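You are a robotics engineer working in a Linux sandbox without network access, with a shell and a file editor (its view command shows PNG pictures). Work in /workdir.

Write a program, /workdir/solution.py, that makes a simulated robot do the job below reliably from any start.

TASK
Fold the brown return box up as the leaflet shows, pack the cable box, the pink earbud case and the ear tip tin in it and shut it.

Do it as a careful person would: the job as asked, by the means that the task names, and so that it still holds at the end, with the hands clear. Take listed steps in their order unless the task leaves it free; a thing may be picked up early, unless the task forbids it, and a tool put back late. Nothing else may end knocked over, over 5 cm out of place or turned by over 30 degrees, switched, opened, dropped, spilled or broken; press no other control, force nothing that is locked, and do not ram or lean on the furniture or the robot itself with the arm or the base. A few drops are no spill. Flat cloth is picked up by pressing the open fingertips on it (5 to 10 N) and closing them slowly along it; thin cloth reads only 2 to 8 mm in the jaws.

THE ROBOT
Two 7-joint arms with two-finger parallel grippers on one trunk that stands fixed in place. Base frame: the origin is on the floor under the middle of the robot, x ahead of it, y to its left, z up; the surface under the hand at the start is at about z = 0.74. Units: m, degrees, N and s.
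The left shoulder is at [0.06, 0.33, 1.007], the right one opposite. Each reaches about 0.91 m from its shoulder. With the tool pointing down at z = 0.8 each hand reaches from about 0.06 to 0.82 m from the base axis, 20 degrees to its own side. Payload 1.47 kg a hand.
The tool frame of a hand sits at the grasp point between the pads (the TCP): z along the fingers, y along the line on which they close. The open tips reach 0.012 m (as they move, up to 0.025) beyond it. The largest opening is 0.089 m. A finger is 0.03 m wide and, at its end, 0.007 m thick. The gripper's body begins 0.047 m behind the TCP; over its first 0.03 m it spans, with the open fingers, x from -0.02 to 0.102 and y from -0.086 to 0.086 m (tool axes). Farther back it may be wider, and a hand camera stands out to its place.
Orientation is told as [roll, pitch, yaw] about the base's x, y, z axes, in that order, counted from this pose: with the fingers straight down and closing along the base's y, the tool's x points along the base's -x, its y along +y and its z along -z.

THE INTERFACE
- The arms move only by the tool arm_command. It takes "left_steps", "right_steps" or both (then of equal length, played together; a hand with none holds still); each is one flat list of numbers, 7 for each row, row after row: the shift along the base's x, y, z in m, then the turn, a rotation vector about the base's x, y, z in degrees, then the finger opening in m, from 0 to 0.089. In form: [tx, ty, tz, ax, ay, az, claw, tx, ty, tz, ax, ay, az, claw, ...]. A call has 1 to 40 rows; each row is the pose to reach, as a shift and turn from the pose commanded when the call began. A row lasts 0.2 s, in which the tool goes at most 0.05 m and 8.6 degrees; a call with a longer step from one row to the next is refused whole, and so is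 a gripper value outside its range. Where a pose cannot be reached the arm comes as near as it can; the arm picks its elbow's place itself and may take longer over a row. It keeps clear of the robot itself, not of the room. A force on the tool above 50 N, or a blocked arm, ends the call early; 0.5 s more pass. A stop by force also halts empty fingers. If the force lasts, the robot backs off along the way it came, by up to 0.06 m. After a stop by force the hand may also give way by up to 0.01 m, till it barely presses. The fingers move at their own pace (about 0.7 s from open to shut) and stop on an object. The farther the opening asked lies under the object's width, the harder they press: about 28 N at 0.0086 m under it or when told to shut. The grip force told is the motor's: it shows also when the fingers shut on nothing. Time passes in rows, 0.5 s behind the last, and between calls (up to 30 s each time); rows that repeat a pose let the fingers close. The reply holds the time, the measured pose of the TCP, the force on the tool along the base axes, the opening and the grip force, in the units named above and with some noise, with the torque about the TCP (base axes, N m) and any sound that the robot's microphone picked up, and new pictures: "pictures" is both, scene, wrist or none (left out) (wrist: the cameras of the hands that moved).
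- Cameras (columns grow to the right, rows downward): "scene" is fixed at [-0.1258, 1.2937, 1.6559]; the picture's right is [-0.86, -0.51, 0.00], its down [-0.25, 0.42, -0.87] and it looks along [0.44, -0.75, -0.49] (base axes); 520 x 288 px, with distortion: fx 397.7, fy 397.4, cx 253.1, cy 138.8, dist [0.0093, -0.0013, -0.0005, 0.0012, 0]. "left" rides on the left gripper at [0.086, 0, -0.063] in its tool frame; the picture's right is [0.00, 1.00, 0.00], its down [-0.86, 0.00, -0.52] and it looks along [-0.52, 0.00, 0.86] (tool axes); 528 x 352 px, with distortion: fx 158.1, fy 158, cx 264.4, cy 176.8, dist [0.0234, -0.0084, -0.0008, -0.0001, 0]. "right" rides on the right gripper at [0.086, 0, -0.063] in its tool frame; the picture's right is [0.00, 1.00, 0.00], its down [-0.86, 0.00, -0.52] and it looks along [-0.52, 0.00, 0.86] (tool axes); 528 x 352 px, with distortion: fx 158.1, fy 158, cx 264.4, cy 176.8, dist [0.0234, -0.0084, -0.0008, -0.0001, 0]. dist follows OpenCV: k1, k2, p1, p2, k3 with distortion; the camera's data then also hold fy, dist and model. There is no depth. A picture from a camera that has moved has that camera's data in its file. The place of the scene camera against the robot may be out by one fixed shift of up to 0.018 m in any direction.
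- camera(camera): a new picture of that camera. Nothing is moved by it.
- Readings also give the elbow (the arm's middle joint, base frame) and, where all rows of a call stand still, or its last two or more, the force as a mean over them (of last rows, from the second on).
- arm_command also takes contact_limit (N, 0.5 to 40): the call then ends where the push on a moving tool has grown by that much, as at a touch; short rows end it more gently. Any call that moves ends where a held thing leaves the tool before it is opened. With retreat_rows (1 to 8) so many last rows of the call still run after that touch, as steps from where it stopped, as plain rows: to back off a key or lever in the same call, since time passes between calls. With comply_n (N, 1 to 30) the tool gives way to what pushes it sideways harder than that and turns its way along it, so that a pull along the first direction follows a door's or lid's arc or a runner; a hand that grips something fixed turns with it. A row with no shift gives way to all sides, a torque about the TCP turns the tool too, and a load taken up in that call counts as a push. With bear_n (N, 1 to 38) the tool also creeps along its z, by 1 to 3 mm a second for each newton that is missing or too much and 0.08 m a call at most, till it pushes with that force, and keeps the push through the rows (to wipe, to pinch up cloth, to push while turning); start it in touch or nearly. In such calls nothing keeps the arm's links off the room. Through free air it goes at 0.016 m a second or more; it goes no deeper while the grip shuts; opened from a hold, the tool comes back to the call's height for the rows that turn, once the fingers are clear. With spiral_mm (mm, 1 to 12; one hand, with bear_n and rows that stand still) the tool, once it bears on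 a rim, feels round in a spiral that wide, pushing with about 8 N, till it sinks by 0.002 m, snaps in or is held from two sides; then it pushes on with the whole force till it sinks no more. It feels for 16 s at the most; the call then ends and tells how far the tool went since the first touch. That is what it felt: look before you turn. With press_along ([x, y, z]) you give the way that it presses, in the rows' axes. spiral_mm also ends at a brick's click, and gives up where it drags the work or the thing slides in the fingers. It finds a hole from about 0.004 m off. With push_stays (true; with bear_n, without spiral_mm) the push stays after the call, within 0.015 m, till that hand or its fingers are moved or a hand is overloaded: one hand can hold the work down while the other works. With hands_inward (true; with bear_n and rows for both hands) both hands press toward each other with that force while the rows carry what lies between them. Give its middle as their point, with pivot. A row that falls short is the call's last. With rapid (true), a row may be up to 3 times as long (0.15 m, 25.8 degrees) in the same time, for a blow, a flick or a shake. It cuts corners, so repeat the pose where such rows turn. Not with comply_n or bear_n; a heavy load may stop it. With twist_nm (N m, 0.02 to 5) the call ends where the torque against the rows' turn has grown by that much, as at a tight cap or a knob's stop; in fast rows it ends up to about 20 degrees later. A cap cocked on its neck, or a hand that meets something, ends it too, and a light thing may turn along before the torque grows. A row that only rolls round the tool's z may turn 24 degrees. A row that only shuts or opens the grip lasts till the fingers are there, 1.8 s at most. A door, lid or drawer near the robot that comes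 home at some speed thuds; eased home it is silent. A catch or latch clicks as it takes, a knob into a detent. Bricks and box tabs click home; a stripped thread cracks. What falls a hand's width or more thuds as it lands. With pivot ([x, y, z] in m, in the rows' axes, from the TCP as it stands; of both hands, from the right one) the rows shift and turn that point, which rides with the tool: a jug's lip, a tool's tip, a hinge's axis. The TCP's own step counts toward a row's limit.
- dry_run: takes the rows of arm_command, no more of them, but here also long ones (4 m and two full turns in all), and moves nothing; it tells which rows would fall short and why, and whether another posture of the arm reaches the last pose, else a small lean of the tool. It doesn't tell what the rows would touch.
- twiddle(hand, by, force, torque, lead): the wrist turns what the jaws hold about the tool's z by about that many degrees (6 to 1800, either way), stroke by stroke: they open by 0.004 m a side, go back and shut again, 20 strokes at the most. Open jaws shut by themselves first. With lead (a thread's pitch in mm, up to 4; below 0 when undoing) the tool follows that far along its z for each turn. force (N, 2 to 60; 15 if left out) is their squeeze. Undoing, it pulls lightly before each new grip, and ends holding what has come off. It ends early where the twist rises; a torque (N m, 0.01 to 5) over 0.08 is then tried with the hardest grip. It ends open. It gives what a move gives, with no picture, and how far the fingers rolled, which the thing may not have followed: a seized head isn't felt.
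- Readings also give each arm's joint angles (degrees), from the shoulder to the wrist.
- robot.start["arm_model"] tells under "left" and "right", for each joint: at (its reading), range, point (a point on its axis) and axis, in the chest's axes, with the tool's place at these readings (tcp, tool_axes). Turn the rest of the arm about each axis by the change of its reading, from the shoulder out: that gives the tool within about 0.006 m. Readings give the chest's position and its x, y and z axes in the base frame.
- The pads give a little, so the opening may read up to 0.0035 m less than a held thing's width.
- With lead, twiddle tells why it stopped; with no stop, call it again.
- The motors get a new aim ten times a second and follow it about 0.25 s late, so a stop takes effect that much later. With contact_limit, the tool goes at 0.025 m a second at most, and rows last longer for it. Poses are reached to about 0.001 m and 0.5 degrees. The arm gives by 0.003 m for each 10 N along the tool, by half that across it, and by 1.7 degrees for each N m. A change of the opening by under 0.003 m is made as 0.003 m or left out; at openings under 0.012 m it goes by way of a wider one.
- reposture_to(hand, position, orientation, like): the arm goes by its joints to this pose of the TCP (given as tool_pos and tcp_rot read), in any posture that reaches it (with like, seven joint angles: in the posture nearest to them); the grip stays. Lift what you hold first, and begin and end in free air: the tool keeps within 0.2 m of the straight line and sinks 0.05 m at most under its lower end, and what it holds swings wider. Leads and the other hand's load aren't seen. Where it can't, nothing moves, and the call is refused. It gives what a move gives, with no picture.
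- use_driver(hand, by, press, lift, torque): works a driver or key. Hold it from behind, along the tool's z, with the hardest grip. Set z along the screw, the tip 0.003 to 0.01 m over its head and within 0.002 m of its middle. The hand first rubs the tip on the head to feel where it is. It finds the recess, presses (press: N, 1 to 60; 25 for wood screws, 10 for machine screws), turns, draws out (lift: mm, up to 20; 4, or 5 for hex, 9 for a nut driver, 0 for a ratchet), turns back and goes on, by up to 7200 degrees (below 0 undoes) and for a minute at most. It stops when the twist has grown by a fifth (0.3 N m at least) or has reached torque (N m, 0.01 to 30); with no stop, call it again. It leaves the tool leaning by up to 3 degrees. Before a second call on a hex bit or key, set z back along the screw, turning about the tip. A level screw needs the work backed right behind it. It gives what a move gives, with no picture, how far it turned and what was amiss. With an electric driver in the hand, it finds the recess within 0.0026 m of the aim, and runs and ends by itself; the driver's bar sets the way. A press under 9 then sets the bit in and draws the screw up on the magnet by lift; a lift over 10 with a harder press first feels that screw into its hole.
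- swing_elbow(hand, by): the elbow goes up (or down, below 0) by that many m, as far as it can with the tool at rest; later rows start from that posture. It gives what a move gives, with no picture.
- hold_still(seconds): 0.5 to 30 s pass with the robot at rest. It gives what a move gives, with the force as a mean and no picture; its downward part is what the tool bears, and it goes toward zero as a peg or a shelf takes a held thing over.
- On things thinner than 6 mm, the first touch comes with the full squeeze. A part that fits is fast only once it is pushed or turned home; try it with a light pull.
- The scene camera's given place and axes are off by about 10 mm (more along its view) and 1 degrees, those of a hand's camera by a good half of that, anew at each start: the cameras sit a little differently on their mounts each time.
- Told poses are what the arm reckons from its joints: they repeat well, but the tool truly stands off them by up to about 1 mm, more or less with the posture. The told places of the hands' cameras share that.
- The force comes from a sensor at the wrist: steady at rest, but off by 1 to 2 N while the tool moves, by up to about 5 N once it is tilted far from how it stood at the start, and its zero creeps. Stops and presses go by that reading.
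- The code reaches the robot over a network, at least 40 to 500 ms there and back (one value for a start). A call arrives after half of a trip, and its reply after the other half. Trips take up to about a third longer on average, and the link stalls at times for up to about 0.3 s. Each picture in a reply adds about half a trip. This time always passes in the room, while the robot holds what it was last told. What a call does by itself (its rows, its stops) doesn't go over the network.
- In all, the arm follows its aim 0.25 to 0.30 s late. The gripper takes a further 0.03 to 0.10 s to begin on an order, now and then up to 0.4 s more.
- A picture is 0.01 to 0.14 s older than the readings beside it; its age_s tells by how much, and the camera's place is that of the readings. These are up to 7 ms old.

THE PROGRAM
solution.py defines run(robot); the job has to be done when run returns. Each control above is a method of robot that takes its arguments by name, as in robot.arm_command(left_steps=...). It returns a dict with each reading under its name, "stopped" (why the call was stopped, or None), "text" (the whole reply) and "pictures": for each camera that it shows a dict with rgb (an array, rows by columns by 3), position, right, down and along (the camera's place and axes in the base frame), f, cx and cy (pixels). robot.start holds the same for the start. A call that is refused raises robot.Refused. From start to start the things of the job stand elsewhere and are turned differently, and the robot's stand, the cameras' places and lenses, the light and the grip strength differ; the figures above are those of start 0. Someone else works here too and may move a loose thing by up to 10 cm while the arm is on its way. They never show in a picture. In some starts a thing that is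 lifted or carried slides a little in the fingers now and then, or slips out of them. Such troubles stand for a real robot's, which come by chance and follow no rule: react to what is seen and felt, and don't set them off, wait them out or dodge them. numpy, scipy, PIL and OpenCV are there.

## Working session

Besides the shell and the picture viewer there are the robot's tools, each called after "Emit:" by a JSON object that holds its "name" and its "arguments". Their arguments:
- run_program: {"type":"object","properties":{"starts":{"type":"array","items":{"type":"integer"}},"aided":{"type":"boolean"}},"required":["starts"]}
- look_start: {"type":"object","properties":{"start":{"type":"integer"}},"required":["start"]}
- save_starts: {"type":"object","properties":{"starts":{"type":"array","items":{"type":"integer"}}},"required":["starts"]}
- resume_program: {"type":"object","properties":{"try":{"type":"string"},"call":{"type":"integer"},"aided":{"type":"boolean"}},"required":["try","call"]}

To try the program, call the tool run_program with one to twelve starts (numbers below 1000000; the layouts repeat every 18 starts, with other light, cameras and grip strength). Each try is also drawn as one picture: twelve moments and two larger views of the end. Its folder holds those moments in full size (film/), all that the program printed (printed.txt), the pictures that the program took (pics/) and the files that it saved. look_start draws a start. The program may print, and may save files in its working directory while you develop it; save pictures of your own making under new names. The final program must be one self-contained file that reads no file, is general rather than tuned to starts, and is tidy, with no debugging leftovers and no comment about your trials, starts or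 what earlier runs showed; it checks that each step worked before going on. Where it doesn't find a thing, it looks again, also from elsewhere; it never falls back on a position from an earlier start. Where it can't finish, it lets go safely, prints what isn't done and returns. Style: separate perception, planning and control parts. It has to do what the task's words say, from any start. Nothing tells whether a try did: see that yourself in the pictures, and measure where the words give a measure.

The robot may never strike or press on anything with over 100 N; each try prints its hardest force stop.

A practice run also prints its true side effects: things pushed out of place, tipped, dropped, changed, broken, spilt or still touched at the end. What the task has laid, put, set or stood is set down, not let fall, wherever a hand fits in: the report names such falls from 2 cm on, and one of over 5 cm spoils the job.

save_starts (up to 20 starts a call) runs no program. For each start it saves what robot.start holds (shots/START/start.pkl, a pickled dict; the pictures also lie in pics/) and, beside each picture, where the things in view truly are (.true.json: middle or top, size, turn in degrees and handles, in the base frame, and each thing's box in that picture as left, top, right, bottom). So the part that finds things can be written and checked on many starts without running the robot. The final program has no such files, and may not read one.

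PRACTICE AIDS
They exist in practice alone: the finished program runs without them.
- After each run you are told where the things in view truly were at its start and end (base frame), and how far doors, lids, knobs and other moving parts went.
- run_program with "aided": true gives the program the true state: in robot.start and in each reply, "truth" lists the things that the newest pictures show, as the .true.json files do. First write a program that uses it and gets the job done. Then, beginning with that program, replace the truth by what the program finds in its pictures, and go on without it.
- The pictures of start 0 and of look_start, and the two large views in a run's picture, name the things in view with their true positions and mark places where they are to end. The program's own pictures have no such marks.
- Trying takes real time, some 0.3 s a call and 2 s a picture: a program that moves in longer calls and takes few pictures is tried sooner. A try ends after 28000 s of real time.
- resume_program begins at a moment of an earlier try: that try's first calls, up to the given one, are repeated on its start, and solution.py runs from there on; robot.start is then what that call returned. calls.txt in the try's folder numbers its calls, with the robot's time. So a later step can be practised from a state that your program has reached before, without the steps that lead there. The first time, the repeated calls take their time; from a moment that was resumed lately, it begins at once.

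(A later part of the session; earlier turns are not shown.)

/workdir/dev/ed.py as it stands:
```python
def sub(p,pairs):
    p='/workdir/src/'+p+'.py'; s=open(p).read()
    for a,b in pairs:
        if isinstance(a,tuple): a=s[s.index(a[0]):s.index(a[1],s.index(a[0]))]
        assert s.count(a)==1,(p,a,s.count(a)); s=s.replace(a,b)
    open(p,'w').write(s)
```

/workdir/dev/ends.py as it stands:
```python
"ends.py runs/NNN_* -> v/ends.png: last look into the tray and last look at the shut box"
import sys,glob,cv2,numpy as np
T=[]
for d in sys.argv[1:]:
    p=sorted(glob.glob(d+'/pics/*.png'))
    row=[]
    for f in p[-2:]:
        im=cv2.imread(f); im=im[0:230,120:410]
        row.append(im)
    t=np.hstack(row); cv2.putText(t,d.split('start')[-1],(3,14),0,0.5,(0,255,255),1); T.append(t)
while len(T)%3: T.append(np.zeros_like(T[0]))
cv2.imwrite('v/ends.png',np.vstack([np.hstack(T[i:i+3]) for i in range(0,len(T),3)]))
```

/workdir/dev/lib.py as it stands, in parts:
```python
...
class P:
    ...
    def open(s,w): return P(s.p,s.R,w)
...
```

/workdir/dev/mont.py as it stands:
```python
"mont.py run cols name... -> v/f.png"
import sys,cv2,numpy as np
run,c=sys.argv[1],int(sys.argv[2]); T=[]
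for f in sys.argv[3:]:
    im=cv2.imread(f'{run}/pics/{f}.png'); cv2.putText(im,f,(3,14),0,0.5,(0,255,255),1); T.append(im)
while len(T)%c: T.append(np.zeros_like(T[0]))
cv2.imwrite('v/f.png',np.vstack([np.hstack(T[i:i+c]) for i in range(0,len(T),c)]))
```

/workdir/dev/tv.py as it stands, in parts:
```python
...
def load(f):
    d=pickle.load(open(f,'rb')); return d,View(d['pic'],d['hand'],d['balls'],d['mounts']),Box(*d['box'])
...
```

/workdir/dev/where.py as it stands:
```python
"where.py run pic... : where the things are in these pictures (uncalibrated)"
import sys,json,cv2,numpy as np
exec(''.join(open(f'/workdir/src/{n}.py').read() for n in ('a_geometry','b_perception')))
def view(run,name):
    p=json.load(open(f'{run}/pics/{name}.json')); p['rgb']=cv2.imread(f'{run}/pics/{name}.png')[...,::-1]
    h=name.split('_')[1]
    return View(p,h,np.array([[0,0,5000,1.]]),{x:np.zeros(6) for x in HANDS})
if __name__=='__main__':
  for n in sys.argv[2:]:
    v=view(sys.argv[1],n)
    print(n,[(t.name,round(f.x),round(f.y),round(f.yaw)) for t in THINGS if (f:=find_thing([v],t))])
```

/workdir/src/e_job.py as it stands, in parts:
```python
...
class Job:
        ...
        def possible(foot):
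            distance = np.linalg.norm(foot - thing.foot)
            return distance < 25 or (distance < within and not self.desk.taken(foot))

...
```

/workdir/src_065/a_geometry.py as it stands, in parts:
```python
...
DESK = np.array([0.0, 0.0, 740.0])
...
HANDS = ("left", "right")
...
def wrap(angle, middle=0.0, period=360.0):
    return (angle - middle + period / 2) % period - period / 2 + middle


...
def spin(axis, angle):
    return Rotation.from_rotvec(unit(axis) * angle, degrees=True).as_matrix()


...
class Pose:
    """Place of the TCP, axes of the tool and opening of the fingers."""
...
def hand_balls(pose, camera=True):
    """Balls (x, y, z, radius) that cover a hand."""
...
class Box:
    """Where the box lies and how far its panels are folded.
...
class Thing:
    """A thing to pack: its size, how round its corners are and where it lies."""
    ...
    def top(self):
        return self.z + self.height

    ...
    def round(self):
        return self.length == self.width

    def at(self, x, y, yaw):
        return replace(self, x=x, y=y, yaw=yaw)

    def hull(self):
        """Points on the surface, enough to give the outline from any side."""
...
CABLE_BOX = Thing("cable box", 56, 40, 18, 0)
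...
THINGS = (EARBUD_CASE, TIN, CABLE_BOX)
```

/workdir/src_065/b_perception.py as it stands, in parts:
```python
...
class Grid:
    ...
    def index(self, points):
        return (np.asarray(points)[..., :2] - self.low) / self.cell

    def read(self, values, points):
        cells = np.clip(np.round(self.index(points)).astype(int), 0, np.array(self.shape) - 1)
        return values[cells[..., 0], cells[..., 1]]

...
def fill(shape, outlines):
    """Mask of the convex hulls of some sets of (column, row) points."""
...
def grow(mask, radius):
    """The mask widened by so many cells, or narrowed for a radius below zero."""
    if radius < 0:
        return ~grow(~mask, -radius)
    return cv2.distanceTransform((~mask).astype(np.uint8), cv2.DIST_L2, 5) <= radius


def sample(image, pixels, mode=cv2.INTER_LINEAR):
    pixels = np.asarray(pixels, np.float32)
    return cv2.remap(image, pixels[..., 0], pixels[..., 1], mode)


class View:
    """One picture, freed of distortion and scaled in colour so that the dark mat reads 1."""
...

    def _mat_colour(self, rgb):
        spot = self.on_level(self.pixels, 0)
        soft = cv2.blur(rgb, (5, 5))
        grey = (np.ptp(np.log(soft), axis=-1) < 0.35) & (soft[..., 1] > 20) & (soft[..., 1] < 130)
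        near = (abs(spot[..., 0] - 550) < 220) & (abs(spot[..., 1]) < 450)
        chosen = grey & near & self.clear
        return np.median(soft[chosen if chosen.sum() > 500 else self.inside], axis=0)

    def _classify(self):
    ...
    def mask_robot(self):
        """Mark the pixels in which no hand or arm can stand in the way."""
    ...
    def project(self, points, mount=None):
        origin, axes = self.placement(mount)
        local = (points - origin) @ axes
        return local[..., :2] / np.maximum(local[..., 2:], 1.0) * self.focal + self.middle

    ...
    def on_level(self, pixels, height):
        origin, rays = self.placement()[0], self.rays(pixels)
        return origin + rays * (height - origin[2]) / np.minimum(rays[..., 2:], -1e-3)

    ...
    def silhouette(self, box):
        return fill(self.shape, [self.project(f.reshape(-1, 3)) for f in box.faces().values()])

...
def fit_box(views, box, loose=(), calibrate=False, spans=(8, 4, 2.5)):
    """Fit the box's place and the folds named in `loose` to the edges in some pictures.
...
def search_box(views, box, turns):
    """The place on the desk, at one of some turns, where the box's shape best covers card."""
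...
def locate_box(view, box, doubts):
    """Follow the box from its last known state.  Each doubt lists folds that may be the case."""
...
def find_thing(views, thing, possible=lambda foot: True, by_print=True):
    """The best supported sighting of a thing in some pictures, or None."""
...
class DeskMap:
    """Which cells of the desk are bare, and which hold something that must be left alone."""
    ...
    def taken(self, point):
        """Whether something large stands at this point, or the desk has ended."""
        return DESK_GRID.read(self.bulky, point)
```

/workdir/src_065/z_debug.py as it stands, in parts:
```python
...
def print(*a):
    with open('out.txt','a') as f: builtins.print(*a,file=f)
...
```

View /workdir/v/f.png

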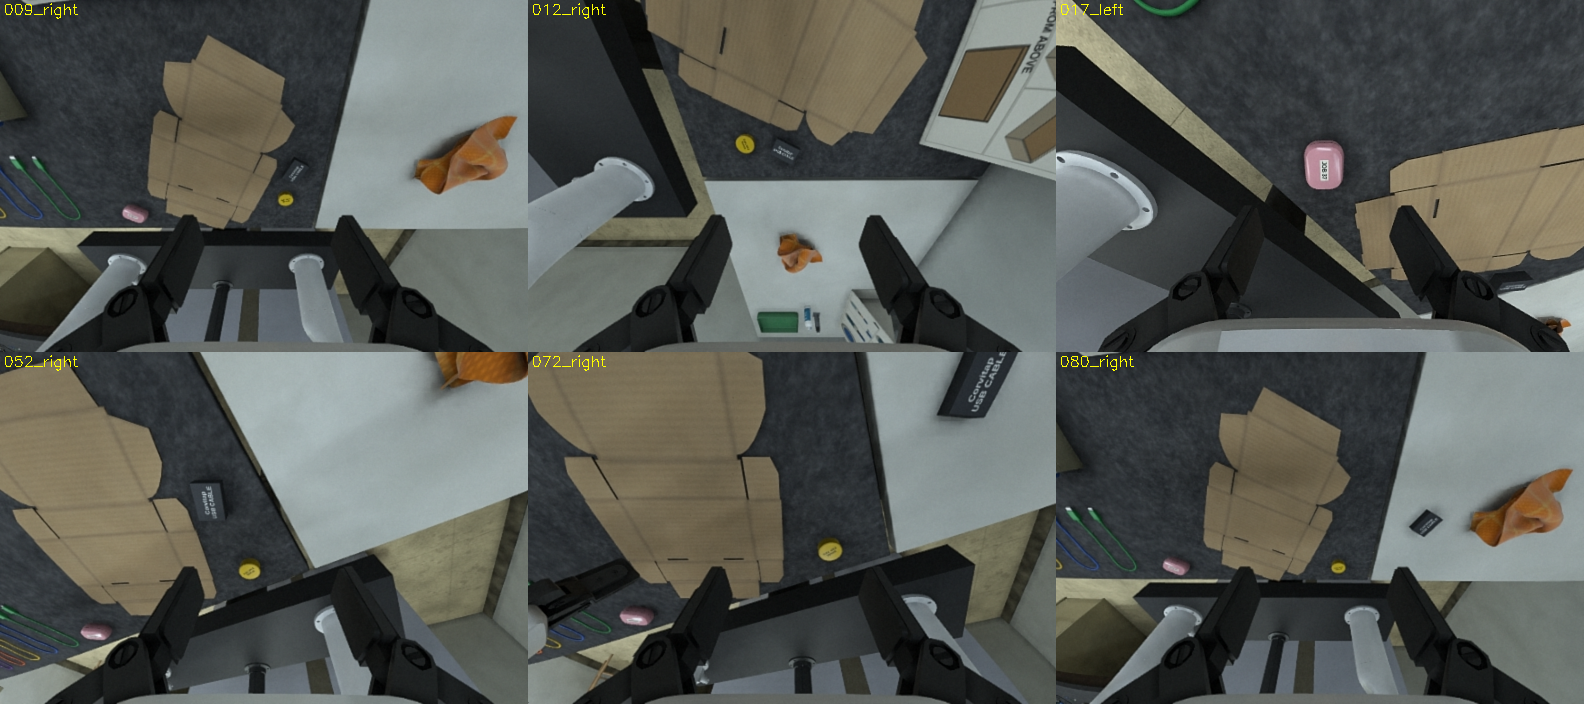

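```bash
cd /workdir && sed -n 60,135p src/a_geometry.py && cat > dev/pv.py <<'E'
"views from the pics of a run of the final program"
import sys,json,cv2,numpy as np,glob,os
exec(''.join(open(f'/workdir/src/{n}.py').read() for n in ('a_geometry','b_perception','c_planning')))
def tool_of(p):
    A=np.array([p[a] for a in ('right','down','along')]).T
    C=np.array([[0,1,0],[-0.857,0,-0.515],[-0.515,0,0.857]]).T
    R=Rotation.from_matrix(A@C.T).as_matrix()
    return Pose(np.array(p['position'])*1000-DESK-R@np.array([86,0,-63.]),R,89)
def view(run,name,mounts):
    p=json.load(open(f'{run}/pics/{name}.json')); p['rgb']=cv2.imread(f'{run}/pics/{name}.png')[...,::-1]
    return View(p,name.split('_')[1],hand_balls(tool_of(p),camera=False),mounts)
def survey(run):
    M={h:np.zeros(6) for h in HANDS}
    names=sorted(os.path.basename(f)[:-4] for f in glob.glob(run+'/pics/*.png') if 'scene' not in f)[:6]
    vs=[view(run,n,M) for n in names]
    g=search_box(vs,Box(500,0,0),np.arange(0,360,5))
    b,q=fit_box(vs,g,calibrate=True,spans=(10,6,3,2.5))
    for v in vs: v.mask_robot()
    return vs,M,g,b,q
E
python3 - <<'E'
exec(open('/workdir/dev/pv.py').read())
run='/workdir/runs/066_start31027'
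vs,M,g,b,q=survey(run)
print(g,b,q,M)
T=[]
for n in ('052_right','072_right','080_right'):
    v=view(run,n,M)
    f,q=locate_box(v,b,[[{'right side':float(a)} for a in range(0,95,9)]]); print(n,f,q)
    s=v.silhouette(b)&v.clear
    soft=cv2.GaussianBlur(v.image,(0,0),0.9); r,g_,bl=np.moveaxis(np.log(soft),-1,0)
    print(' card share',v.card[s].mean(),'warm',np.percentile((r-g_)[s],[5,50,95]),'yellow',np.percentile((g_-bl)[s],[5,50,95]),'light',np.percentile(v.light[s],[5,50,95]))
E
```

```text
    """Tool axes at this yaw, with the top of the tool leaning toward a level direction."""
    return spin(np.cross(Z, toward), lean) @ spin(Z, yaw) @ FINGERS_DOWN


def finger_reach(opening):
    """How far the fingertips stand beyond the TCP."""
    return np.sqrt(55.0 ** 2 - (opening / 2 - 9.0) ** 2) - 30.04


@dataclass(frozen=True)
class Pose:
    """Place of the TCP, axes of the tool and opening of the fingers."""
    p: np.ndarray
    axes: np.ndarray
    opening: float

    def __add__(self, shift):
        return replace(self, p=self.p + shift)

    def __sub__(self, shift):
        return replace(self, p=self.p - shift)

    def opened(self, opening):
        return replace(self, opening=opening)

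    def turned(self, rotation, about):
        return Pose(about + rotation @ (self.p - about), rotation @ self.axes, self.opening)

    def toward(self, goal, share):
        turn = Rotation.from_matrix(goal.axes @ self.axes.T).as_rotvec() * share
        return Pose(self.p + (goal.p - self.p) * share,
                    Rotation.from_rotvec(turn).as_matrix() @ self.axes,
                    self.opening + (goal.opening - self.opening) * share)

    def yaw(self):
        """The turn about the upright that is left once the lean is taken out."""
        m = self.axes @ FINGERS_DOWN
        return np.degrees(np.arctan2(m[1, 0] - m[0, 1], m[0, 0] + m[1, 1]))


def tips_at(point, axes, opening=0.0, x=0.0, y=0.0):
    """The pose that puts the spot (x, y) of the plane of the fingertips at a point."""
    return Pose(np.asarray(point, float) - axes @ [x, y, finger_reach(opening)], axes, opening)


def pad_at(point, side, axes, opening):
    """The pose that puts the tip of the pad of the finger on that side at a point."""
    return tips_at(point, axes, opening, y=np.sign(axes[:, 1] @ side) * opening / 2)


def shoulder(hand):
    return np.array([60.0, 330.0 * SIGN[hand], 1007.0]) - DESK


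def wrist(pose):
    return pose.p - 246.0 * pose.axes[:, 2]


def hand_balls(pose, camera=True):
    """Balls (x, y, z, radius) that cover a hand."""
    half, tip = pose.opening / 2, finger_reach(pose.opening)
    elbow_y, elbow_z = (np.interp(pose.opening, [0, 44, WIDE], row) for row in ([41, 61, 76], [-44, -56, -75]))
    balls = [(4, 0, -165, 45), (0, 0, -210, 50), (-40, 0, -90, 26)]
    for side in (1, -1):
        balls += [(x, side * (half + 6), tip - back, 9) for x in (-7, 7) for back in (7, 20, 33)]
        balls += [(0, side * (half + 10), tip - 46, 14), (0, side * (half + 22), tip - 64, 15),
                  (0, side * elbow_y, elbow_z, 15), (0, side * 27, -72, 30), (0, side * 22, -118, 36)]
    if camera:
        balls += [(90, 0, -82, 27), (55, 0, -100, 20)]
    balls = np.array(balls, float)
    return np.c_[pose.p + balls[:, :3] @ pose.axes.T, balls[:, 3]]


CARD = 3.0


Box(x=np.float64(432.0), y=np.float64(-36.0), yaw=np.int64(335), folds={}) Box(x=np.float64(433.4265514872151), y=np.float64(-36.93069410004936), yaw=np.float64(335.0395548878395), folds={}) 0.8323632130384168 {'left': array([-4.35344295,  4.8980731 ,  0.77398721,  0.03237801, -0.06869705,
        0.55249028]), 'right': array([-0.3434827 , -1.61464066,  3.16840313, -0.27648684, -0.38076745,
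        0.22822719])}
052_right Box(x=np.float64(433.4265514872151), y=np.float64(-36.93069410004936), yaw=np.float64(335.0395548878395), folds={'right side': np.float64(54.0)}) 0.0
 card share 9.498179515592845e-05 warm [0.06755193 0.07990885 0.09023001] yellow [0.14647256 0.17629731 0.18949643] light [1.38404286 1.57871914 1.68148782]
072_right Box(x=np.float64(433.4265514872151), y=np.float64(-36.93069410004936), yaw=np.float64(335.0395548878395), folds={'right side': np.float64(90.0)}) 0.0
 card share 0.0 warm [0.03756094 0.05086923 0.06217535] yellow [0.0313927  0.05914553 0.07583513] light [1.04526268 1.22057581 1.32936645]
080_right Box(x=np.float64(433.6487717909239), y=np.float64(-36.495522485297194), yaw=np.float64(334.979699968051), folds={'right side': np.float64(-1.168910768912963)}) 1.0
 card share 0.9839307142484478 warm [0.16117237 0.185314   0.19545967] yellow [0.24759702 0.30098963 0.32063929] light [1.58466125 1.90066707 2.1363975 ]
```

Emit:
{"name": "save_starts", "arguments": {"starts": [5001,5002,5003,5004,5005,5006,5007,5008,5009,5010,5011,5012,5013,5014,5015,5016,5017,5018,5019,5020]}}

```text
shots/5001: start.pkl, pics/000_scene.true.json, pics/000_right.true.json, pics/000_left.true.json
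shots/5002: start.pkl, pics/000_scene.true.json, pics/000_right.true.json, pics/000_left.true.json
shots/5003: start.pkl, pics/000_scene.true.json, pics/000_right.true.json, pics/000_left.true.json
shots/5004: start.pkl, pics/000_scene.true.json, pics/000_right.true.json, pics/000_left.true.json
shots/5005: start.pkl, pics/000_scene.true.json, pics/000_right.true.json, pics/000_left.true.json
shots/5006: start.pkl, pics/000_scene.true.json, pics/000_right.true.json, pics/000_left.true.json
shots/5007: start.pkl, pics/000_scene.true.json, pics/000_right.true.json, pics/000_left.true.json
shots/5008: start.pkl, pics/000_scene.true.json, pics/000_right.true.json, pics/000_left.true.json
shots/5009: start.pkl, pics/000_scene.true.json, pics/000_right.true.json, pics/000_left.true.json
shots/5010: start.pkl, pics/000_scene.true.json, pics/000_right.true.json, pics/000_left.true.json
shots/5011: start.pkl, pics/000_scene.true.json, pics/000_right.true.json, pics/000_left.true.json
shots/5012: start.pkl, pics/000_scene.true.json, pics/000_right.true.json, pics/000_left.true.json
shots/5013: start.pkl, pics/000_scene.true.json, pics/000_right.true.json, pics/000_left.true.json
shots/5014: start.pkl, pics/000_scene.true.json, pics/000_right.true.json, pics/000_left.true.json
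shots/5015: start.pkl, pics/000_scene.true.json, pics/000_right.true.json, pics/000_left.true.json
shots/5016: start.pkl, pics/000_scene.true.json, pics/000_right.true.json, pics/000_left.true.json
shots/5017: start.pkl, pics/000_scene.true.json, pics/000_right.true.json, pics/000_left.true.json
shots/5018: start.pkl, pics/000_scene.true.json, pics/000_right.true.json, pics/000_left.true.json
shots/5019: start.pkl, pics/000_scene.true.json, pics/000_right.true.json, pics/000_left.true.json
shots/5020: start.pkl, pics/000_scene.true.json, pics/000_right.true.json, pics/000_left.true.json
```

```bash
cd /workdir && cat > dev/colstats.py <<'E'
"colour of card against mat, per camera and run, from the survey pictures; and how the mat's raw colour varies in a run"
exec(open('/workdir/dev/pv.py').read())
from multiprocessing import Pool
def one(run):
    vs,M,g,b,q=survey(run); out=[]
    for h in HANDS:
        R=[]
        for v in vs:
            if v.hand!=h: continue
            s=grow(v.silhouette(b),-3)&v.clear
            if s.sum()<500: continue
            L=np.log(cv2.GaussianBlur(v.image,(0,0),0.9))[s]
            R.append([np.median(L[:,0]-L[:,1]),np.median(L[:,1]-L[:,2]),np.median(v.light[s])])
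        out.append((run[-10:],h,round(q,2),*np.round(np.median(R,0),2)))
    return out
if __name__=='__main__':
    rows=sum(Pool(4).map(one,sys.argv[1:]),[])
    rows.sort(key=lambda r:r[4])
    for r in rows[:6]+rows[len(rows)//2-1:len(rows)//2+1]+rows[-5:]: print(*r)
    print(len(rows))
E
nproc; python3 dev/colstats.py runs/065_* runs/066_* 2>&1 | tail -16
```

```text
2
_start1008 left 0.97 0.15 0.27 2.09
_start1008 right 0.97 0.16 0.27 2.08
_start1009 left 0.98 0.15 0.27 2.1
_start1009 right 0.98 0.15 0.27 2.07
_start1013 left 0.97 0.16 0.27 1.89
_start1013 right 0.97 0.15 0.28 1.91
_start1022 right 1.0 0.16 0.29 1.89
_start1023 left 0.96 0.16 0.29 1.97
_start1019 left 1.0 0.17 0.3 1.98
_start1025 left 0.98 0.18 0.3 1.81
start31025 right 1.0 0.17 0.3 1.93
start31027 left 0.83 0.18 0.3 1.92
_start1012 right 0.99 0.16 0.31 2.39
48
```

```bash
cd /workdir && python3 - <<'E'
exec(open('dev/ed.py').read())
sub('b_perception',[("""    def _mat_colour(self, rgb):
        spot""","""    def _mat_colour(self, rgb):
        \"\"\"Taken from the dark grey pixels near the hands, less the browner ones: in a bluish light card is grey too.\"\"\"
        spot"""),
("""        return np.median(soft[chosen if chosen.sum() > 500 else self.inside], axis=0)
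""","""        colours = soft[chosen if chosen.sum() > 500 else self.inside]
        brown = np.log(colours[:, 0] / colours[:, 2])
        return np.median(colours[brown < np.percentile(brown, 5) + 0.25], axis=0)
""")])
E
cat > dev/matstats.py <<'E'
"how the mat's estimated colour varies within each run and camera"
exec(open('/workdir/dev/pv.py').read())
from multiprocessing import Pool
View._classify=lambda s:None
_m=View._mat_colour
def m(s,rgb): s.mc=_m(s,rgb); return s.mc
View._mat_colour=m
def one(run):
    M={h:np.zeros(6) for h in HANDS}; out=[]
    for h in HANDS:
        names=sorted(os.path.basename(f)[:-4] for f in glob.glob(run+f'/pics/*_{h}.png'))
        C=np.log([view(run,n,M).mc for n in names]); med=np.median(C,0); D=C-med
        for n,d in zip(names,D): out.append((run[-10:],n,d.mean(),d[0]-d[2],*np.exp(med)))
    return out
if __name__=='__main__':
    rows=sum(Pool(2).map(one,sys.argv[1:]),[])
    b=np.array([r[2] for r in rows]); t=np.array([r[3] for r in rows]); g=np.array([r[5] for r in rows]); tint=np.array([np.log(r[4]/r[6]) for r in rows])
    print(len(rows),'bright dev',np.percentile(b,[0,1,50,99,100]).round(2),'tint dev',np.percentile(t,[0,1,50,99,100]).round(3),'green',g.min().round(),g.max().round(),'tint',tint.min().round(2),tint.max().round(2))
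    for r in sorted(rows,key=lambda r:-abs(r[2]))[:6]: print(r[:2],np.round(r[2:],2))
    for r in sorted(rows,key=lambda r:-abs(r[3]))[:3]: print(r[:2],np.round(r[2:],2))
E
python3 dev/matstats.py runs/065_* runs/066_*; python3 dev/mont.py runs/066_start31026 3 363_left 364_right 372_left 374_left 381_right 385_right; sed -n '/^29[0-9] /,/^310 /p' runs/066_start31026/calls.txt | tr '\n' ';'; ls runs/066_start31026/pics/*.png | xargs -n1 basename | tail -60 | head -20 | tr '\n' ' '
```

```text
1185 bright dev [-0.25 -0.15  0.    0.12  0.15] tint dev [-0.019 -0.012  0.     0.01   0.017] green 51.0 76.0 tint -0.15 0.11
('_start1020', '330_right') [-2.500e-01  1.000e-02  6.087e+01  6.022e+01  5.957e+01]
('_start1012', '000_right') [-2.400e-01 -1.000e-02  6.043e+01  5.958e+01  6.137e+01]
('_start1012', '009_right') [-2.300e-01 -1.000e-02  6.043e+01  5.958e+01  6.137e+01]
('_start1012', '035_right') [-0.22  0.   60.43 59.58 61.37]
('_start1008', '328_right') [-0.19  0.   70.55 72.2  73.02]
('_start1023', '362_right') [-0.19 -0.   63.13 62.86 62.81]
('_start1012', '382_left') [ 1.000e-02 -2.000e-02  5.510e+01  5.697e+01  6.028e+01]
('start31023', '366_right') [-1.000e-01  2.000e-02  6.407e+01  6.443e+01  6.596e+01]
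('_start1012', '247_left') [-8.000e-02 -2.000e-02  5.510e+01  5.697e+01  6.028e+01]
290 768.4 s camera;291 773.3 s arm_command;292 775.4 s arm_command;293 777.1 s arm_command;294 780.2 s arm_command;295 780.6 s camera;296 783.3 s arm_command;297 783.7 s camera;298 785.5 s arm_command;299 786.8 s arm_command;300 790.0 s arm_command;301 791.7 s arm_command;302 795.2 s arm_command;303 795.5 s camera;304 796.1 s camera;305 801.7 s arm_command;306 802.0 s camera;307 802.6 s camera;308 808.6 s arm_command;309 809.0 s camera;310 809.6 s camera;326_left.png 327_right.png 329_left.png 330_right.png 332_left.png 333_right.png 335_left.png 336_right.png 338_left.png 340_right.png 345_left.png 347_left.png 353_left.png 354_right.png 356_left.png 357_right.png 360_left.png 361_right.png 363_left.png 364_right.png 
```

View /workdir/v/f.png

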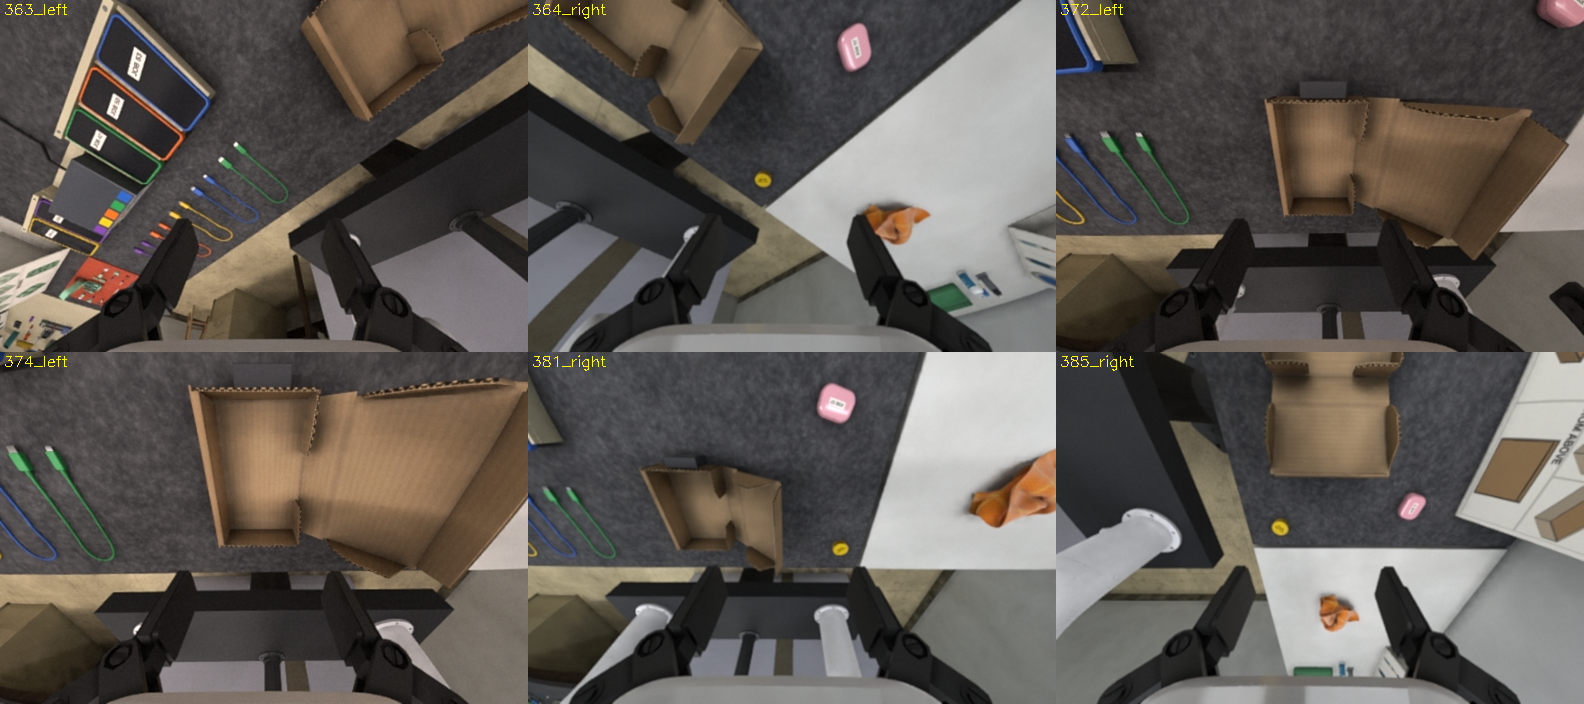

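```bash
cd /workdir
python3 - <<'E'
exec(open('/workdir/dev/pv.py').read())
M={h:np.zeros(6) for h in HANDS}
def rough(v,s=0.8,w=5):
    L=cv2.GaussianBlur(np.log(v.image.mean(-1)),(0,0),s)
    m=cv2.blur(L,(w,w)); return np.sqrt(np.maximum(cv2.blur(L*L,(w,w))-m*m,0))
items=[('066_start31026','372_left',(0.602,0.019)),('066_start31026','374_left',(0.602,0.019)),('066_start31026','381_right',(0.602,0.019)),('065_start1008','034_right',(0.682,-0.189)),('065_start1019','298_right',(0.27,-0.309))]
for r,xy in (('065_start1013',(0.445,-0.36)),('065_start1012',(0.299,-0.355)),('065_start1015',(0.414,-0.201))):
    best=None
    for f in sorted(glob.glob(f'/workdir/runs/{r}/pics/*right.json')):
        p=json.load(open(f)); t=tool_of(p); d=np.hypot(t.p[0]-xy[0]*1000,t.p[1]-xy[1]*1000)
        if d<15: best=os.path.basename(f)[:-5]; break
    items.append((r,best,xy))
rows=[]
for r,n,xy in items:
    v=view('/workdir/runs/'+r,n,M); R=rough(v); ref=np.median(R[v.mat&v.clear])
    c=v.project(np.array([xy[0]*1000,xy[1]*1000,15.])).astype(int)
    def crop(a):
        a=cv2.copyMakeBorder(a,50,50,50,50,cv2.BORDER_CONSTANT); return cv2.resize(a[c[1]:c[1]+100,c[0]:c[0]+100],None,fx=2,fy=2,interpolation=cv2.INTER_NEAREST)
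    im=np.clip((v.image.mean(-1)-0.5)*220,0,255).astype(np.uint8); rr=np.clip(R/ref*160,0,255).astype(np.uint8)
    rows.append(np.vstack([crop(im),crop(rr),crop(((R<0.5*ref)*255).astype(np.uint8))])); print(r,n,round(float(ref),4))
cv2.imwrite('/workdir/v/f.png',np.hstack(rows))
E
```

```text
066_start31026 372_left 0.0341
066_start31026 374_left 0.0314
066_start31026 381_right 0.0327
065_start1008 034_right 0.0377
065_start1019 298_right 0.0266
065_start1013 000_right 0.0411
065_start1012 363_right 0.0308
065_start1015 034_right 0.0302
```

View /workdir/v/f.png

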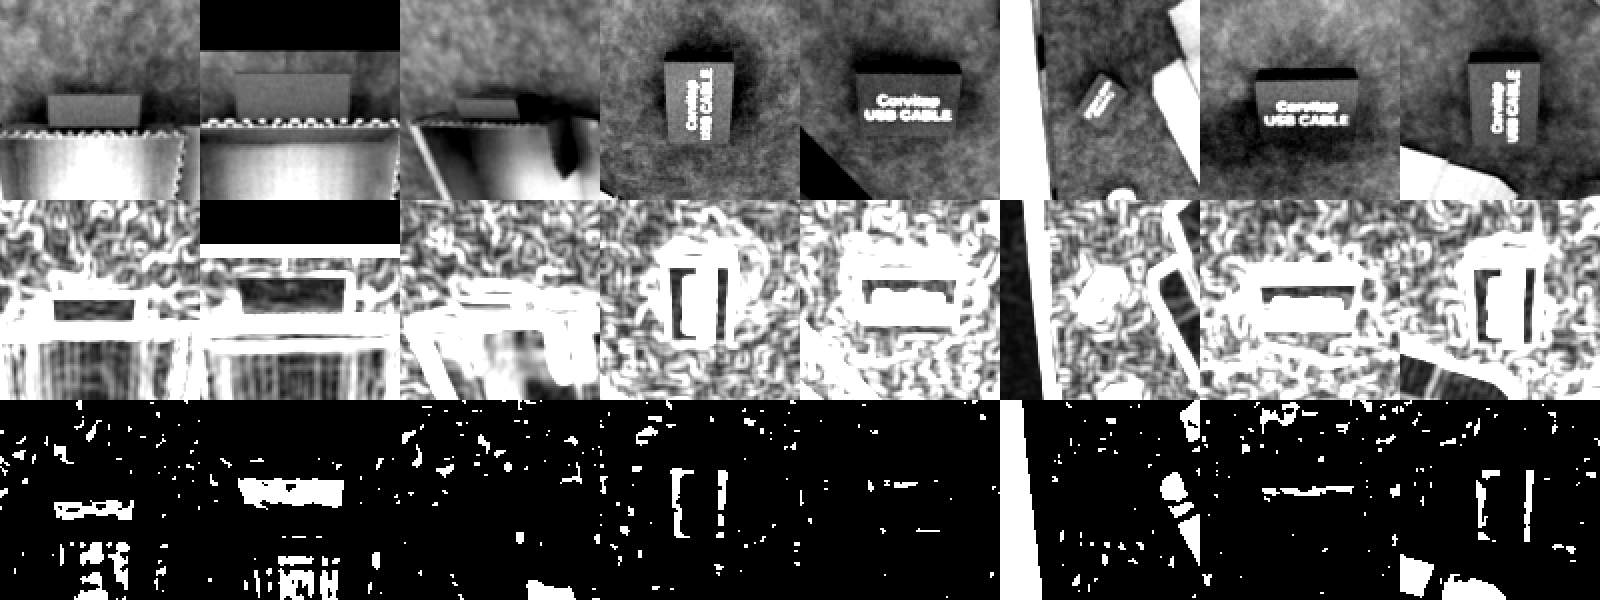

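```bash
cd /workdir && sed -n '/^class Thing/,$p' src/a_geometry.py && grep -n "def has_in_tray" -A6 src/a_geometry.py && grep -n "^def hover" -A5 src/c_planning.py && grep -n "^def transit" -A22 src/c_planning.py
```

```text
class Thing:
    """A thing to pack: its size, how round its corners are and where it lies."""
    name: str
    length: float
    width: float
    height: float
    corner: float
    x: float = 0.0
    y: float = 0.0
    yaw: float = 0.0
    z: float = 0.0

    @property
    def foot(self):
        return np.array([self.x, self.y, self.z])

    @property
    def top(self):
        return self.z + self.height

    @property
    def round(self):
        return self.length == self.width

    def at(self, x, y, yaw):
        return replace(self, x=x, y=y, yaw=yaw)

    def hull(self):
        """Points on the surface, enough to give the outline from any side."""
        around = np.arange(7.5, 360, 15)
        ring = np.c_[cos(around), sin(around), 0 * around]
        core = np.sign(ring) * [self.length / 2 - self.corner, self.width / 2 - self.corner, 0]
        bevel = 1.0 if self.round else self.height / 4
        levels = [(0, bevel), (bevel, 0), (self.height - bevel, 0), (self.height, bevel)]
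        points = np.vstack([core + ring * max(self.corner - inset, 0) + z * Z for z, inset in levels])
        return self.foot + points @ spin(Z, self.yaw).T

    def skin(self):
        """Points all over the sides, not only at the corners."""
        hull = self.hull()
        return np.linspace(hull, np.roll(hull, 1, axis=0), 6, endpoint=False).reshape(-1, 3)


CABLE_BOX = Thing("cable box", 56, 40, 18, 0)
EARBUD_CASE = Thing("earbud case", 58, 44, 23, 15)
TIN = Thing("ear tip tin", 39, 39, 17, 19.5)
THINGS = (EARBUD_CASE, TIN, CABLE_BOX)
212:    def has_in_tray(self, point, margin=0.0):
213-        """Whether a point lies over the tray, or within a margin of its three walls."""
214-        u, v, _ = self.local(point)
215-        return -60 - margin < u < 66 and abs(v) < 90 + margin
216-
217-    def faces(self):
218-        """name: the corners of that panel's two faces, shaped (2, corners, 3)"""
7:def hover(u, v, yaw, height=150.0, opening=WIDE):
8-    return tips_at([u, v, height], facing(yaw), opening)
9-
10-
11-def home(hand, *busy):
12-    """A place to wait, well to the hand's own side of some values of y."""
29:def transit(hand, start, goal, height):
30-    """Up to a height, across, and down, turning the way that the wrist allows."""
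31-    yaws = np.array([hand_yaw(hand, pose) for pose in (start, goal)])
32-    leans = np.array([Rotation.from_matrix(pose.axes @ facing(yaw).T).as_rotvec()
33-                      for pose, yaw in zip((start, goal), yaws)])
34-    first, last = (pose + max(height - pose.p[2], 0) * Z for pose in (start, goal))
35-    path = [first]
36-    for share in np.linspace(0, 1, int(np.ptp(yaws) // 23) + 2)[1:]:
37-        blend = np.array([1 - share, share])
38-        axes = Rotation.from_rotvec(blend @ leans).as_matrix() @ facing(blend @ yaws)
39-        path.append(replace(first.toward(last, share), axes=axes))
40-    return path + [goal]
41-
42-
43-def cut_into_rows(paths, pace, turn):
44-    """Paths of one or two hands, played together, in steps no longer than pace and turn."""
45-    count = max(len(path) for path in paths.values())
46-    paths = {hand: path + path[-1:] * (count - len(path)) for hand, path in paths.items()}
47-    rows = []
48-    for k in range(count - 1):
49-        legs = {hand: path[k:k + 2] for hand, path in paths.items()}
50-        parts = max(max(np.linalg.norm(b.p - a.p) / pace, angle_between(a.axes, b.axes) / turn,
51-                        abs(b.opening - a.opening) / 30) for a, b in legs.values())
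```

```bash
cd /workdir && cat > dev/plain_fn.py <<'E'
def plain_scores(view, thing, possible):
    light = np.log(cv2.GaussianBlur(view.image.mean(-1), (0, 0), 0.7))
    usable = (view.clear & (view.light < 1.7) & ~view.card).astype(np.float32)
    cell = 1.5
    steps = np.arange(-80, 81) * cell
    square = np.stack([*np.meshgrid(steps, steps, indexing="ij"), np.zeros((len(steps), len(steps)))], -1)
    out = []
    for block in thing.stances():
        sides = np.array([block.length, block.width]) / cell
        inner = (2 * ((sides - 6 / cell) // 2) + 1).astype(int)
        for yaw in range(0, 180, 4):
            points = square @ spin(Z, yaw).T + [thing.x, thing.y, block.height]
            pixels = view.project(points)
            shade, ok = sample(light, pixels), sample(usable, pixels)
            window = tuple(inner[::-1])
            spread = np.sqrt(np.maximum(cv2.blur(shade ** 2, window) - cv2.blur(shade, window) ** 2, 0))
            rims = []
            for axis in (0, 1):
                line = cv2.blur(shade, (inner[1], 1) if axis == 0 else (1, inner[0]))
                step = abs(np.roll(line, 1, axis) - np.roll(line, -1, axis))
                rims += [np.roll(step, way * round(sides[axis] / 2), axis) for way in (1, -1)]
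            rim = sum(np.minimum(r / 0.1, 1) for r in rims)
            score = np.where((cv2.blur(ok, window) > 0.99) & possible(points) & (np.linalg.norm(square,axis=-1)<95), rim - spread / 0.02, -9)
            best = np.unravel_index(score.argmax(), score.shape)
            out.append((score[best], rim[best], spread[best], block.at(*points[best][:2], yaw)))
    return sorted(out, key=lambda o: -o[0])
def stances(s):
    a,b,c=s.length,s.width,s.height
    return [replace(s,length=l,width=w,height=h) for l,w,h in ((a,b,c),(a,c,b),(b,c,a))]
Thing.stances=stances
E
cat > dev/plain_test.py <<'E'
exec(open('/workdir/dev/pv.py').read()); exec(open('/workdir/dev/plain_fn.py').read())
import time
from multiprocessing import Pool
def fmt(o): return f'{o[0]:.2f} rim {o[1]:.1f} sp {o[2]:.3f} h {o[3].height} ({o[3].x:.0f},{o[3].y:.0f},{o[3].yaw:.0f})'
def one(run):
    vs,M,g,b,q=survey(run); things=[find_thing(vs,t) for t in THINGS]; desk=DeskMap(vs,b,things); poss=lambda p:~desk.taken(p)
    names=sorted(os.path.basename(f)[:-4] for f in glob.glob(run+'/pics/*.png') if 'scene' not in f); res=[]
    if '31026' in run:
        for n in ('345_left','347_left','372_left','374_left'):
            v=view(run,n,M); res.append(f'REAL {n} '+fmt(plain_scores(v,CABLE_BOX.at(570,20,0),poss)[0]))
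        return res
    pos=neg=None
    for n in names[6:]:
        p=json.load(open(f'{run}/pics/{n}.json')); t=tool_of(p)
        if pos is None and t.p[2]<125:
            v=view(run,n,M); f=find_thing([v],CABLE_BOX,lambda q:np.linalg.norm((q-t.p)[:2])<25)
            if f:
                rgb=cv2.imread(f'{run}/pics/{n}.png')[...,::-1].astype(np.float32)
                ink=fill(v.shape,[v.project(replace(f,length=50,width=26).hull()[-24:])]); face=fill(v.shape,[v.project(replace(f,length=50,width=35).hull()[-24:])])&~ink
                src=rgb[face]; rgb[ink]=src[np.random.default_rng(0).integers(len(src),size=ink.sum())]; p['rgb']=rgb
                v=View(p,n.split('_')[1],hand_balls(t,camera=False),M); o=plain_scores(v,CABLE_BOX.at(f.x+30,f.y-20,0),poss)[0]
                pos=f'pos {fmt(o)} err {np.hypot(o[3].x-f.x,o[3].y-f.y):.0f} {wrap(o[3].yaw-f.yaw,period=180):.0f}'
    sc=[]
    for n in names[-2:]+names[-12:-11]:
        v=view(run,n,M)
        for xy in ((620,20),(500,150),(380,20)):
            sc.append(plain_scores(v,CABLE_BOX.at(*xy,0),lambda p:poss(p)&((abs(p[...,0]-500)>100)|(abs(p[...,1]-20)>70)))[0])
    return [f'{run[-5:]} {pos} | neg '+fmt(max(sc,key=lambda o:o[0]))]
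t=time.time()
for r in Pool(2).map(one,sys.argv[1:]): print('\n'.join(r))
print(time.time()-t)
E
python3 dev/plain_test.py runs/066_start31026 runs/065_*
```

```text
REAL 345_left 2.42 rim 4.0 sp 0.032 h 40 (603,20,88)
REAL 347_left 2.10 rim 3.5 sp 0.029 h 40 (604,19,88)
REAL 372_left 2.28 rim 4.0 sp 0.034 h 40 (603,20,92)
REAL 374_left 2.08 rim 3.6 sp 0.030 h 40 (604,19,88)
t1008 pos 2.73 rim 4.0 sp 0.025 h 18 (682,-190,140) err 2 3 | neg 1.97 rim 3.1 sp 0.023 h 56 (400,32,132)
t1009 pos 2.17 rim 4.0 sp 0.037 h 18 (685,-181,48) err 2 -5 | neg 1.40 rim 2.2 sp 0.016 h 56 (386,-2,4)
t1010 pos 2.65 rim 4.0 sp 0.027 h 18 (372,-222,136) err 2 1 | neg 1.20 rim 2.9 sp 0.035 h 56 (404,-56,92)
t1011 pos 2.35 rim 4.0 sp 0.033 h 18 (465,-267,148) err 1 -3 | neg 1.08 rim 2.3 sp 0.024 h 40 (286,9,172)
t1012 pos 0.79 rim 3.4 sp 0.053 h 56 (338,-392,28) err 53 -58 | neg 1.22 rim 2.7 sp 0.029 h 56 (567,185,168)
t1013 pos 2.05 rim 3.1 sp 0.020 h 56 (458,-339,132) err 26 -13 | neg 1.74 rim 2.3 sp 0.011 h 56 (345,105,84)
t1014 pos 1.23 rim 3.2 sp 0.040 h 56 (407,-181,20) err 22 -10 | neg 1.27 rim 3.8 sp 0.050 h 56 (637,72,32)
t1015 pos 2.82 rim 4.0 sp 0.024 h 18 (415,-202,128) err 1 -2 | neg 1.28 rim 3.1 sp 0.037 h 56 (654,56,128)
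t1016 pos 1.71 rim 3.1 sp 0.027 h 40 (558,-225,8) err 9 -12 | neg 2.24 rim 3.0 sp 0.015 h 56 (350,3,32)
t1017 pos 2.56 rim 4.0 sp 0.029 h 18 (652,-302,72) err 2 -1 | neg 1.82 rim 2.4 sp 0.011 h 56 (397,-62,16)
t1018 pos 0.99 rim 3.2 sp 0.045 h 56 (429,-208,8) err 77 13 | neg 2.06 rim 3.1 sp 0.021 h 56 (351,0,44)
t1019 pos 2.32 rim 3.4 sp 0.021 h 18 (269,-310,148) err 2 3 | neg 1.15 rim 2.8 sp 0.033 h 56 (514,105,40)
92.99492192268372
```

```bash
cd /workdir && cat > dev/plain_fn.py <<'E'
def plain_scores(view, thing, possible, K=(0.1,1.0,3)):
    light = np.log(cv2.GaussianBlur(view.image.mean(-1), (0, 0), 0.9))
    spots = view.on_level(view.pixels, 0)
    usable = (view.clear & view.grey & (view.light < 1.7) & possible(spots)).astype(np.float32)
    cell = 1.5
    steps = np.arange(-80, 81) * cell
    square = np.stack([*np.meshgrid(steps, steps, indexing="ij"), np.zeros((len(steps), len(steps)))], -1)
    out = []
    for block in thing.stances():
        sides = np.array([block.length, block.width]) / cell
        rows, columns = (2 * ((sides - [9, 3]) // 2) + 1).astype(int)
        for yaw in range(0, 180, 4):
            points = square @ spin(Z, yaw).T + [thing.x, thing.y, block.height]
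            pixels = view.project(points)
            shade, ok = sample(light, pixels), sample(usable, pixels)
            bumps = abs(np.roll(shade, K[2], 0) + np.roll(shade, -K[2], 0) - 2 * shade)
            rough = cv2.blur(bumps, (columns, rows)) / np.median(bumps[ok > 0.99])
            rims = []
            for axis, window in enumerate(((columns, 1), (1, rows))):
                line = cv2.blur(shade, window)
                step = abs(np.roll(line, 1, axis) - np.roll(line, -1, axis))
                rims += [np.roll(step, way * round(sides[axis] / 2), axis) for way in (1, -1)]
            rim = sum(np.minimum(r / K[0], 1) for r in rims)
            score = np.where((cv2.blur(ok, (columns, rows)) > 0.9) & (np.linalg.norm(square,axis=-1)<95), rim/4 - rough*K[1], -9)
            best = np.unravel_index(score.argmax(), score.shape)
            out.append((score[best], rim[best], rough[best], block.at(*points[best][:2], yaw)))
    return sorted(out, key=lambda o: -o[0])
def stances(s):
    a,b,c=s.length,s.width,s.height
    return [replace(s,length=l,width=w,height=h) for l,w,h in ((a,b,c),(a,c,b),(b,c,a))]
Thing.stances=stances
E
python3 - <<'E'
s=open('/workdir/dev/plain_test.py').read()
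old=s[s.index("                ink=fill("):s.index("                v=View(p,")]
new='''                top=lambda l,w:fill(v.shape,[v.project(replace(f,length=l,width=w).hull()[-24:])])
                ink=top(52,25); face=top(50,36)&~ink; base=np.median(rgb[face],0)
                hp=(rgb-cv2.GaussianBlur(rgb,(0,0),1.0))[top(48,35)&~top(60,29)]; sd=1.48*np.median(abs(hp))*1.3
                noise=cv2.GaussianBlur(np.random.default_rng(0).normal(size=rgb.shape).astype(np.float32),(0,0),0.6); noise*=sd/noise.std()
                a=cv2.GaussianBlur(ink.astype(np.float32),(0,0),0.6)[...,None]; a=np.minimum(a*1.6,1); rgb=rgb*(1-a)+a*(base+noise); p['rgb']=rgb
                c=v.project(f.foot).astype(int); cv2.imwrite(f'/workdir/v/p_{run[-4:]}.png',cv2.resize(np.clip(rgb[c[1]-45:c[1]+45,c[0]-45:c[0]+45,::-1]*2,0,255),None,fx=2,fy=2))
'''
open('/workdir/dev/plain_test.py','w').write(s.replace(old,new))
E
rm -f v/p_*.png; python3 dev/plain_test.py runs/066_start31026 runs/065_* 2>&1 | grep -v Warn; python3 -c "
import cv2,glob,numpy as np
T=[cv2.imread(f) for f in sorted(glob.glob('/workdir/v/p_*.png'))]
cv2.imwrite('/workdir/v/f.png',np.vstack([np.hstack(T[:6]),np.hstack(T[6:12])]))"
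```

```text
[ WARN:0@7.285] global loadsave.cpp:1063 imwrite_ Unsupported depth image for selected encoder is fallbacked to CV_8U.
[ WARN:0@14.703] global loadsave.cpp:1063 imwrite_ Unsupported depth image for selected encoder is fallbacked to CV_8U.
REAL 345_left 0.71 rim 4.0 sp 0.289 h 40 (602,20,88)
REAL 347_left 0.69 rim 3.5 sp 0.191 h 40 (605,20,92)
REAL 372_left 0.75 rim 4.0 sp 0.247 h 40 (603,20,92)
REAL 374_left 0.68 rim 3.6 sp 0.225 h 40 (605,20,92)
t1008 pos 0.67 rim 4.0 sp 0.326 h 18 (680,-191,136) err 1 -1 | neg 0.26 rim 3.5 sp 0.611 h 56 (668,-14,60)
t1009 pos 0.80 rim 4.0 sp 0.195 h 18 (684,-181,56) err 3 3 | neg 0.14 rim 2.7 sp 0.551 h 56 (460,158,4)
t1010 pos 0.75 rim 4.0 sp 0.246 h 18 (371,-221,136) err 2 1 | neg 0.10 rim 2.9 sp 0.614 h 40 (450,97,4)
t1011 pos 0.66 rim 4.0 sp 0.340 h 18 (466,-266,148) err 0 -3 | neg 0.15 rim 2.5 sp 0.474 h 56 (350,-62,76)
t1012 pos 0.74 rim 4.0 sp 0.257 h 18 (303,-356,84) err 3 -2 | neg 0.10 rim 2.4 sp 0.497 h 56 (432,174,60)
t1013 pos 0.57 rim 3.1 sp 0.207 h 56 (458,-339,132) err 26 -13 | neg 0.16 rim 2.3 sp 0.410 h 56 (389,-75,64)
t1014 pos 0.52 rim 3.8 sp 0.419 h 18 (390,-195,28) err 2 -2 | neg 0.15 rim 3.5 sp 0.718 h 56 (577,103,160)
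t1015 pos 0.73 rim 4.0 sp 0.262 h 18 (415,-201,132) err 1 2 | neg 0.17 rim 3.2 sp 0.631 h 56 (576,96,8)
t1016 pos 0.52 rim 3.2 sp 0.293 h 18 (549,-224,24) err 1 4 | neg 0.17 rim 2.9 sp 0.543 h 56 (372,11,80)
t1017 pos 0.79 rim 4.0 sp 0.209 h 18 (653,-303,76) err 2 3 | neg 0.21 rim 2.4 sp 0.380 h 56 (440,84,176)
t1018 pos 0.50 rim 3.5 sp 0.362 h 56 (403,-270,12) err 19 17 | neg 0.18 rim 3.1 sp 0.602 h 56 (430,94,4)
t1019 pos 0.57 rim 3.5 sp 0.306 h 18 (269,-310,148) err 2 3 | neg 0.13 rim 2.3 sp 0.451 h 56 (448,173,44)
80.88068699836731
```

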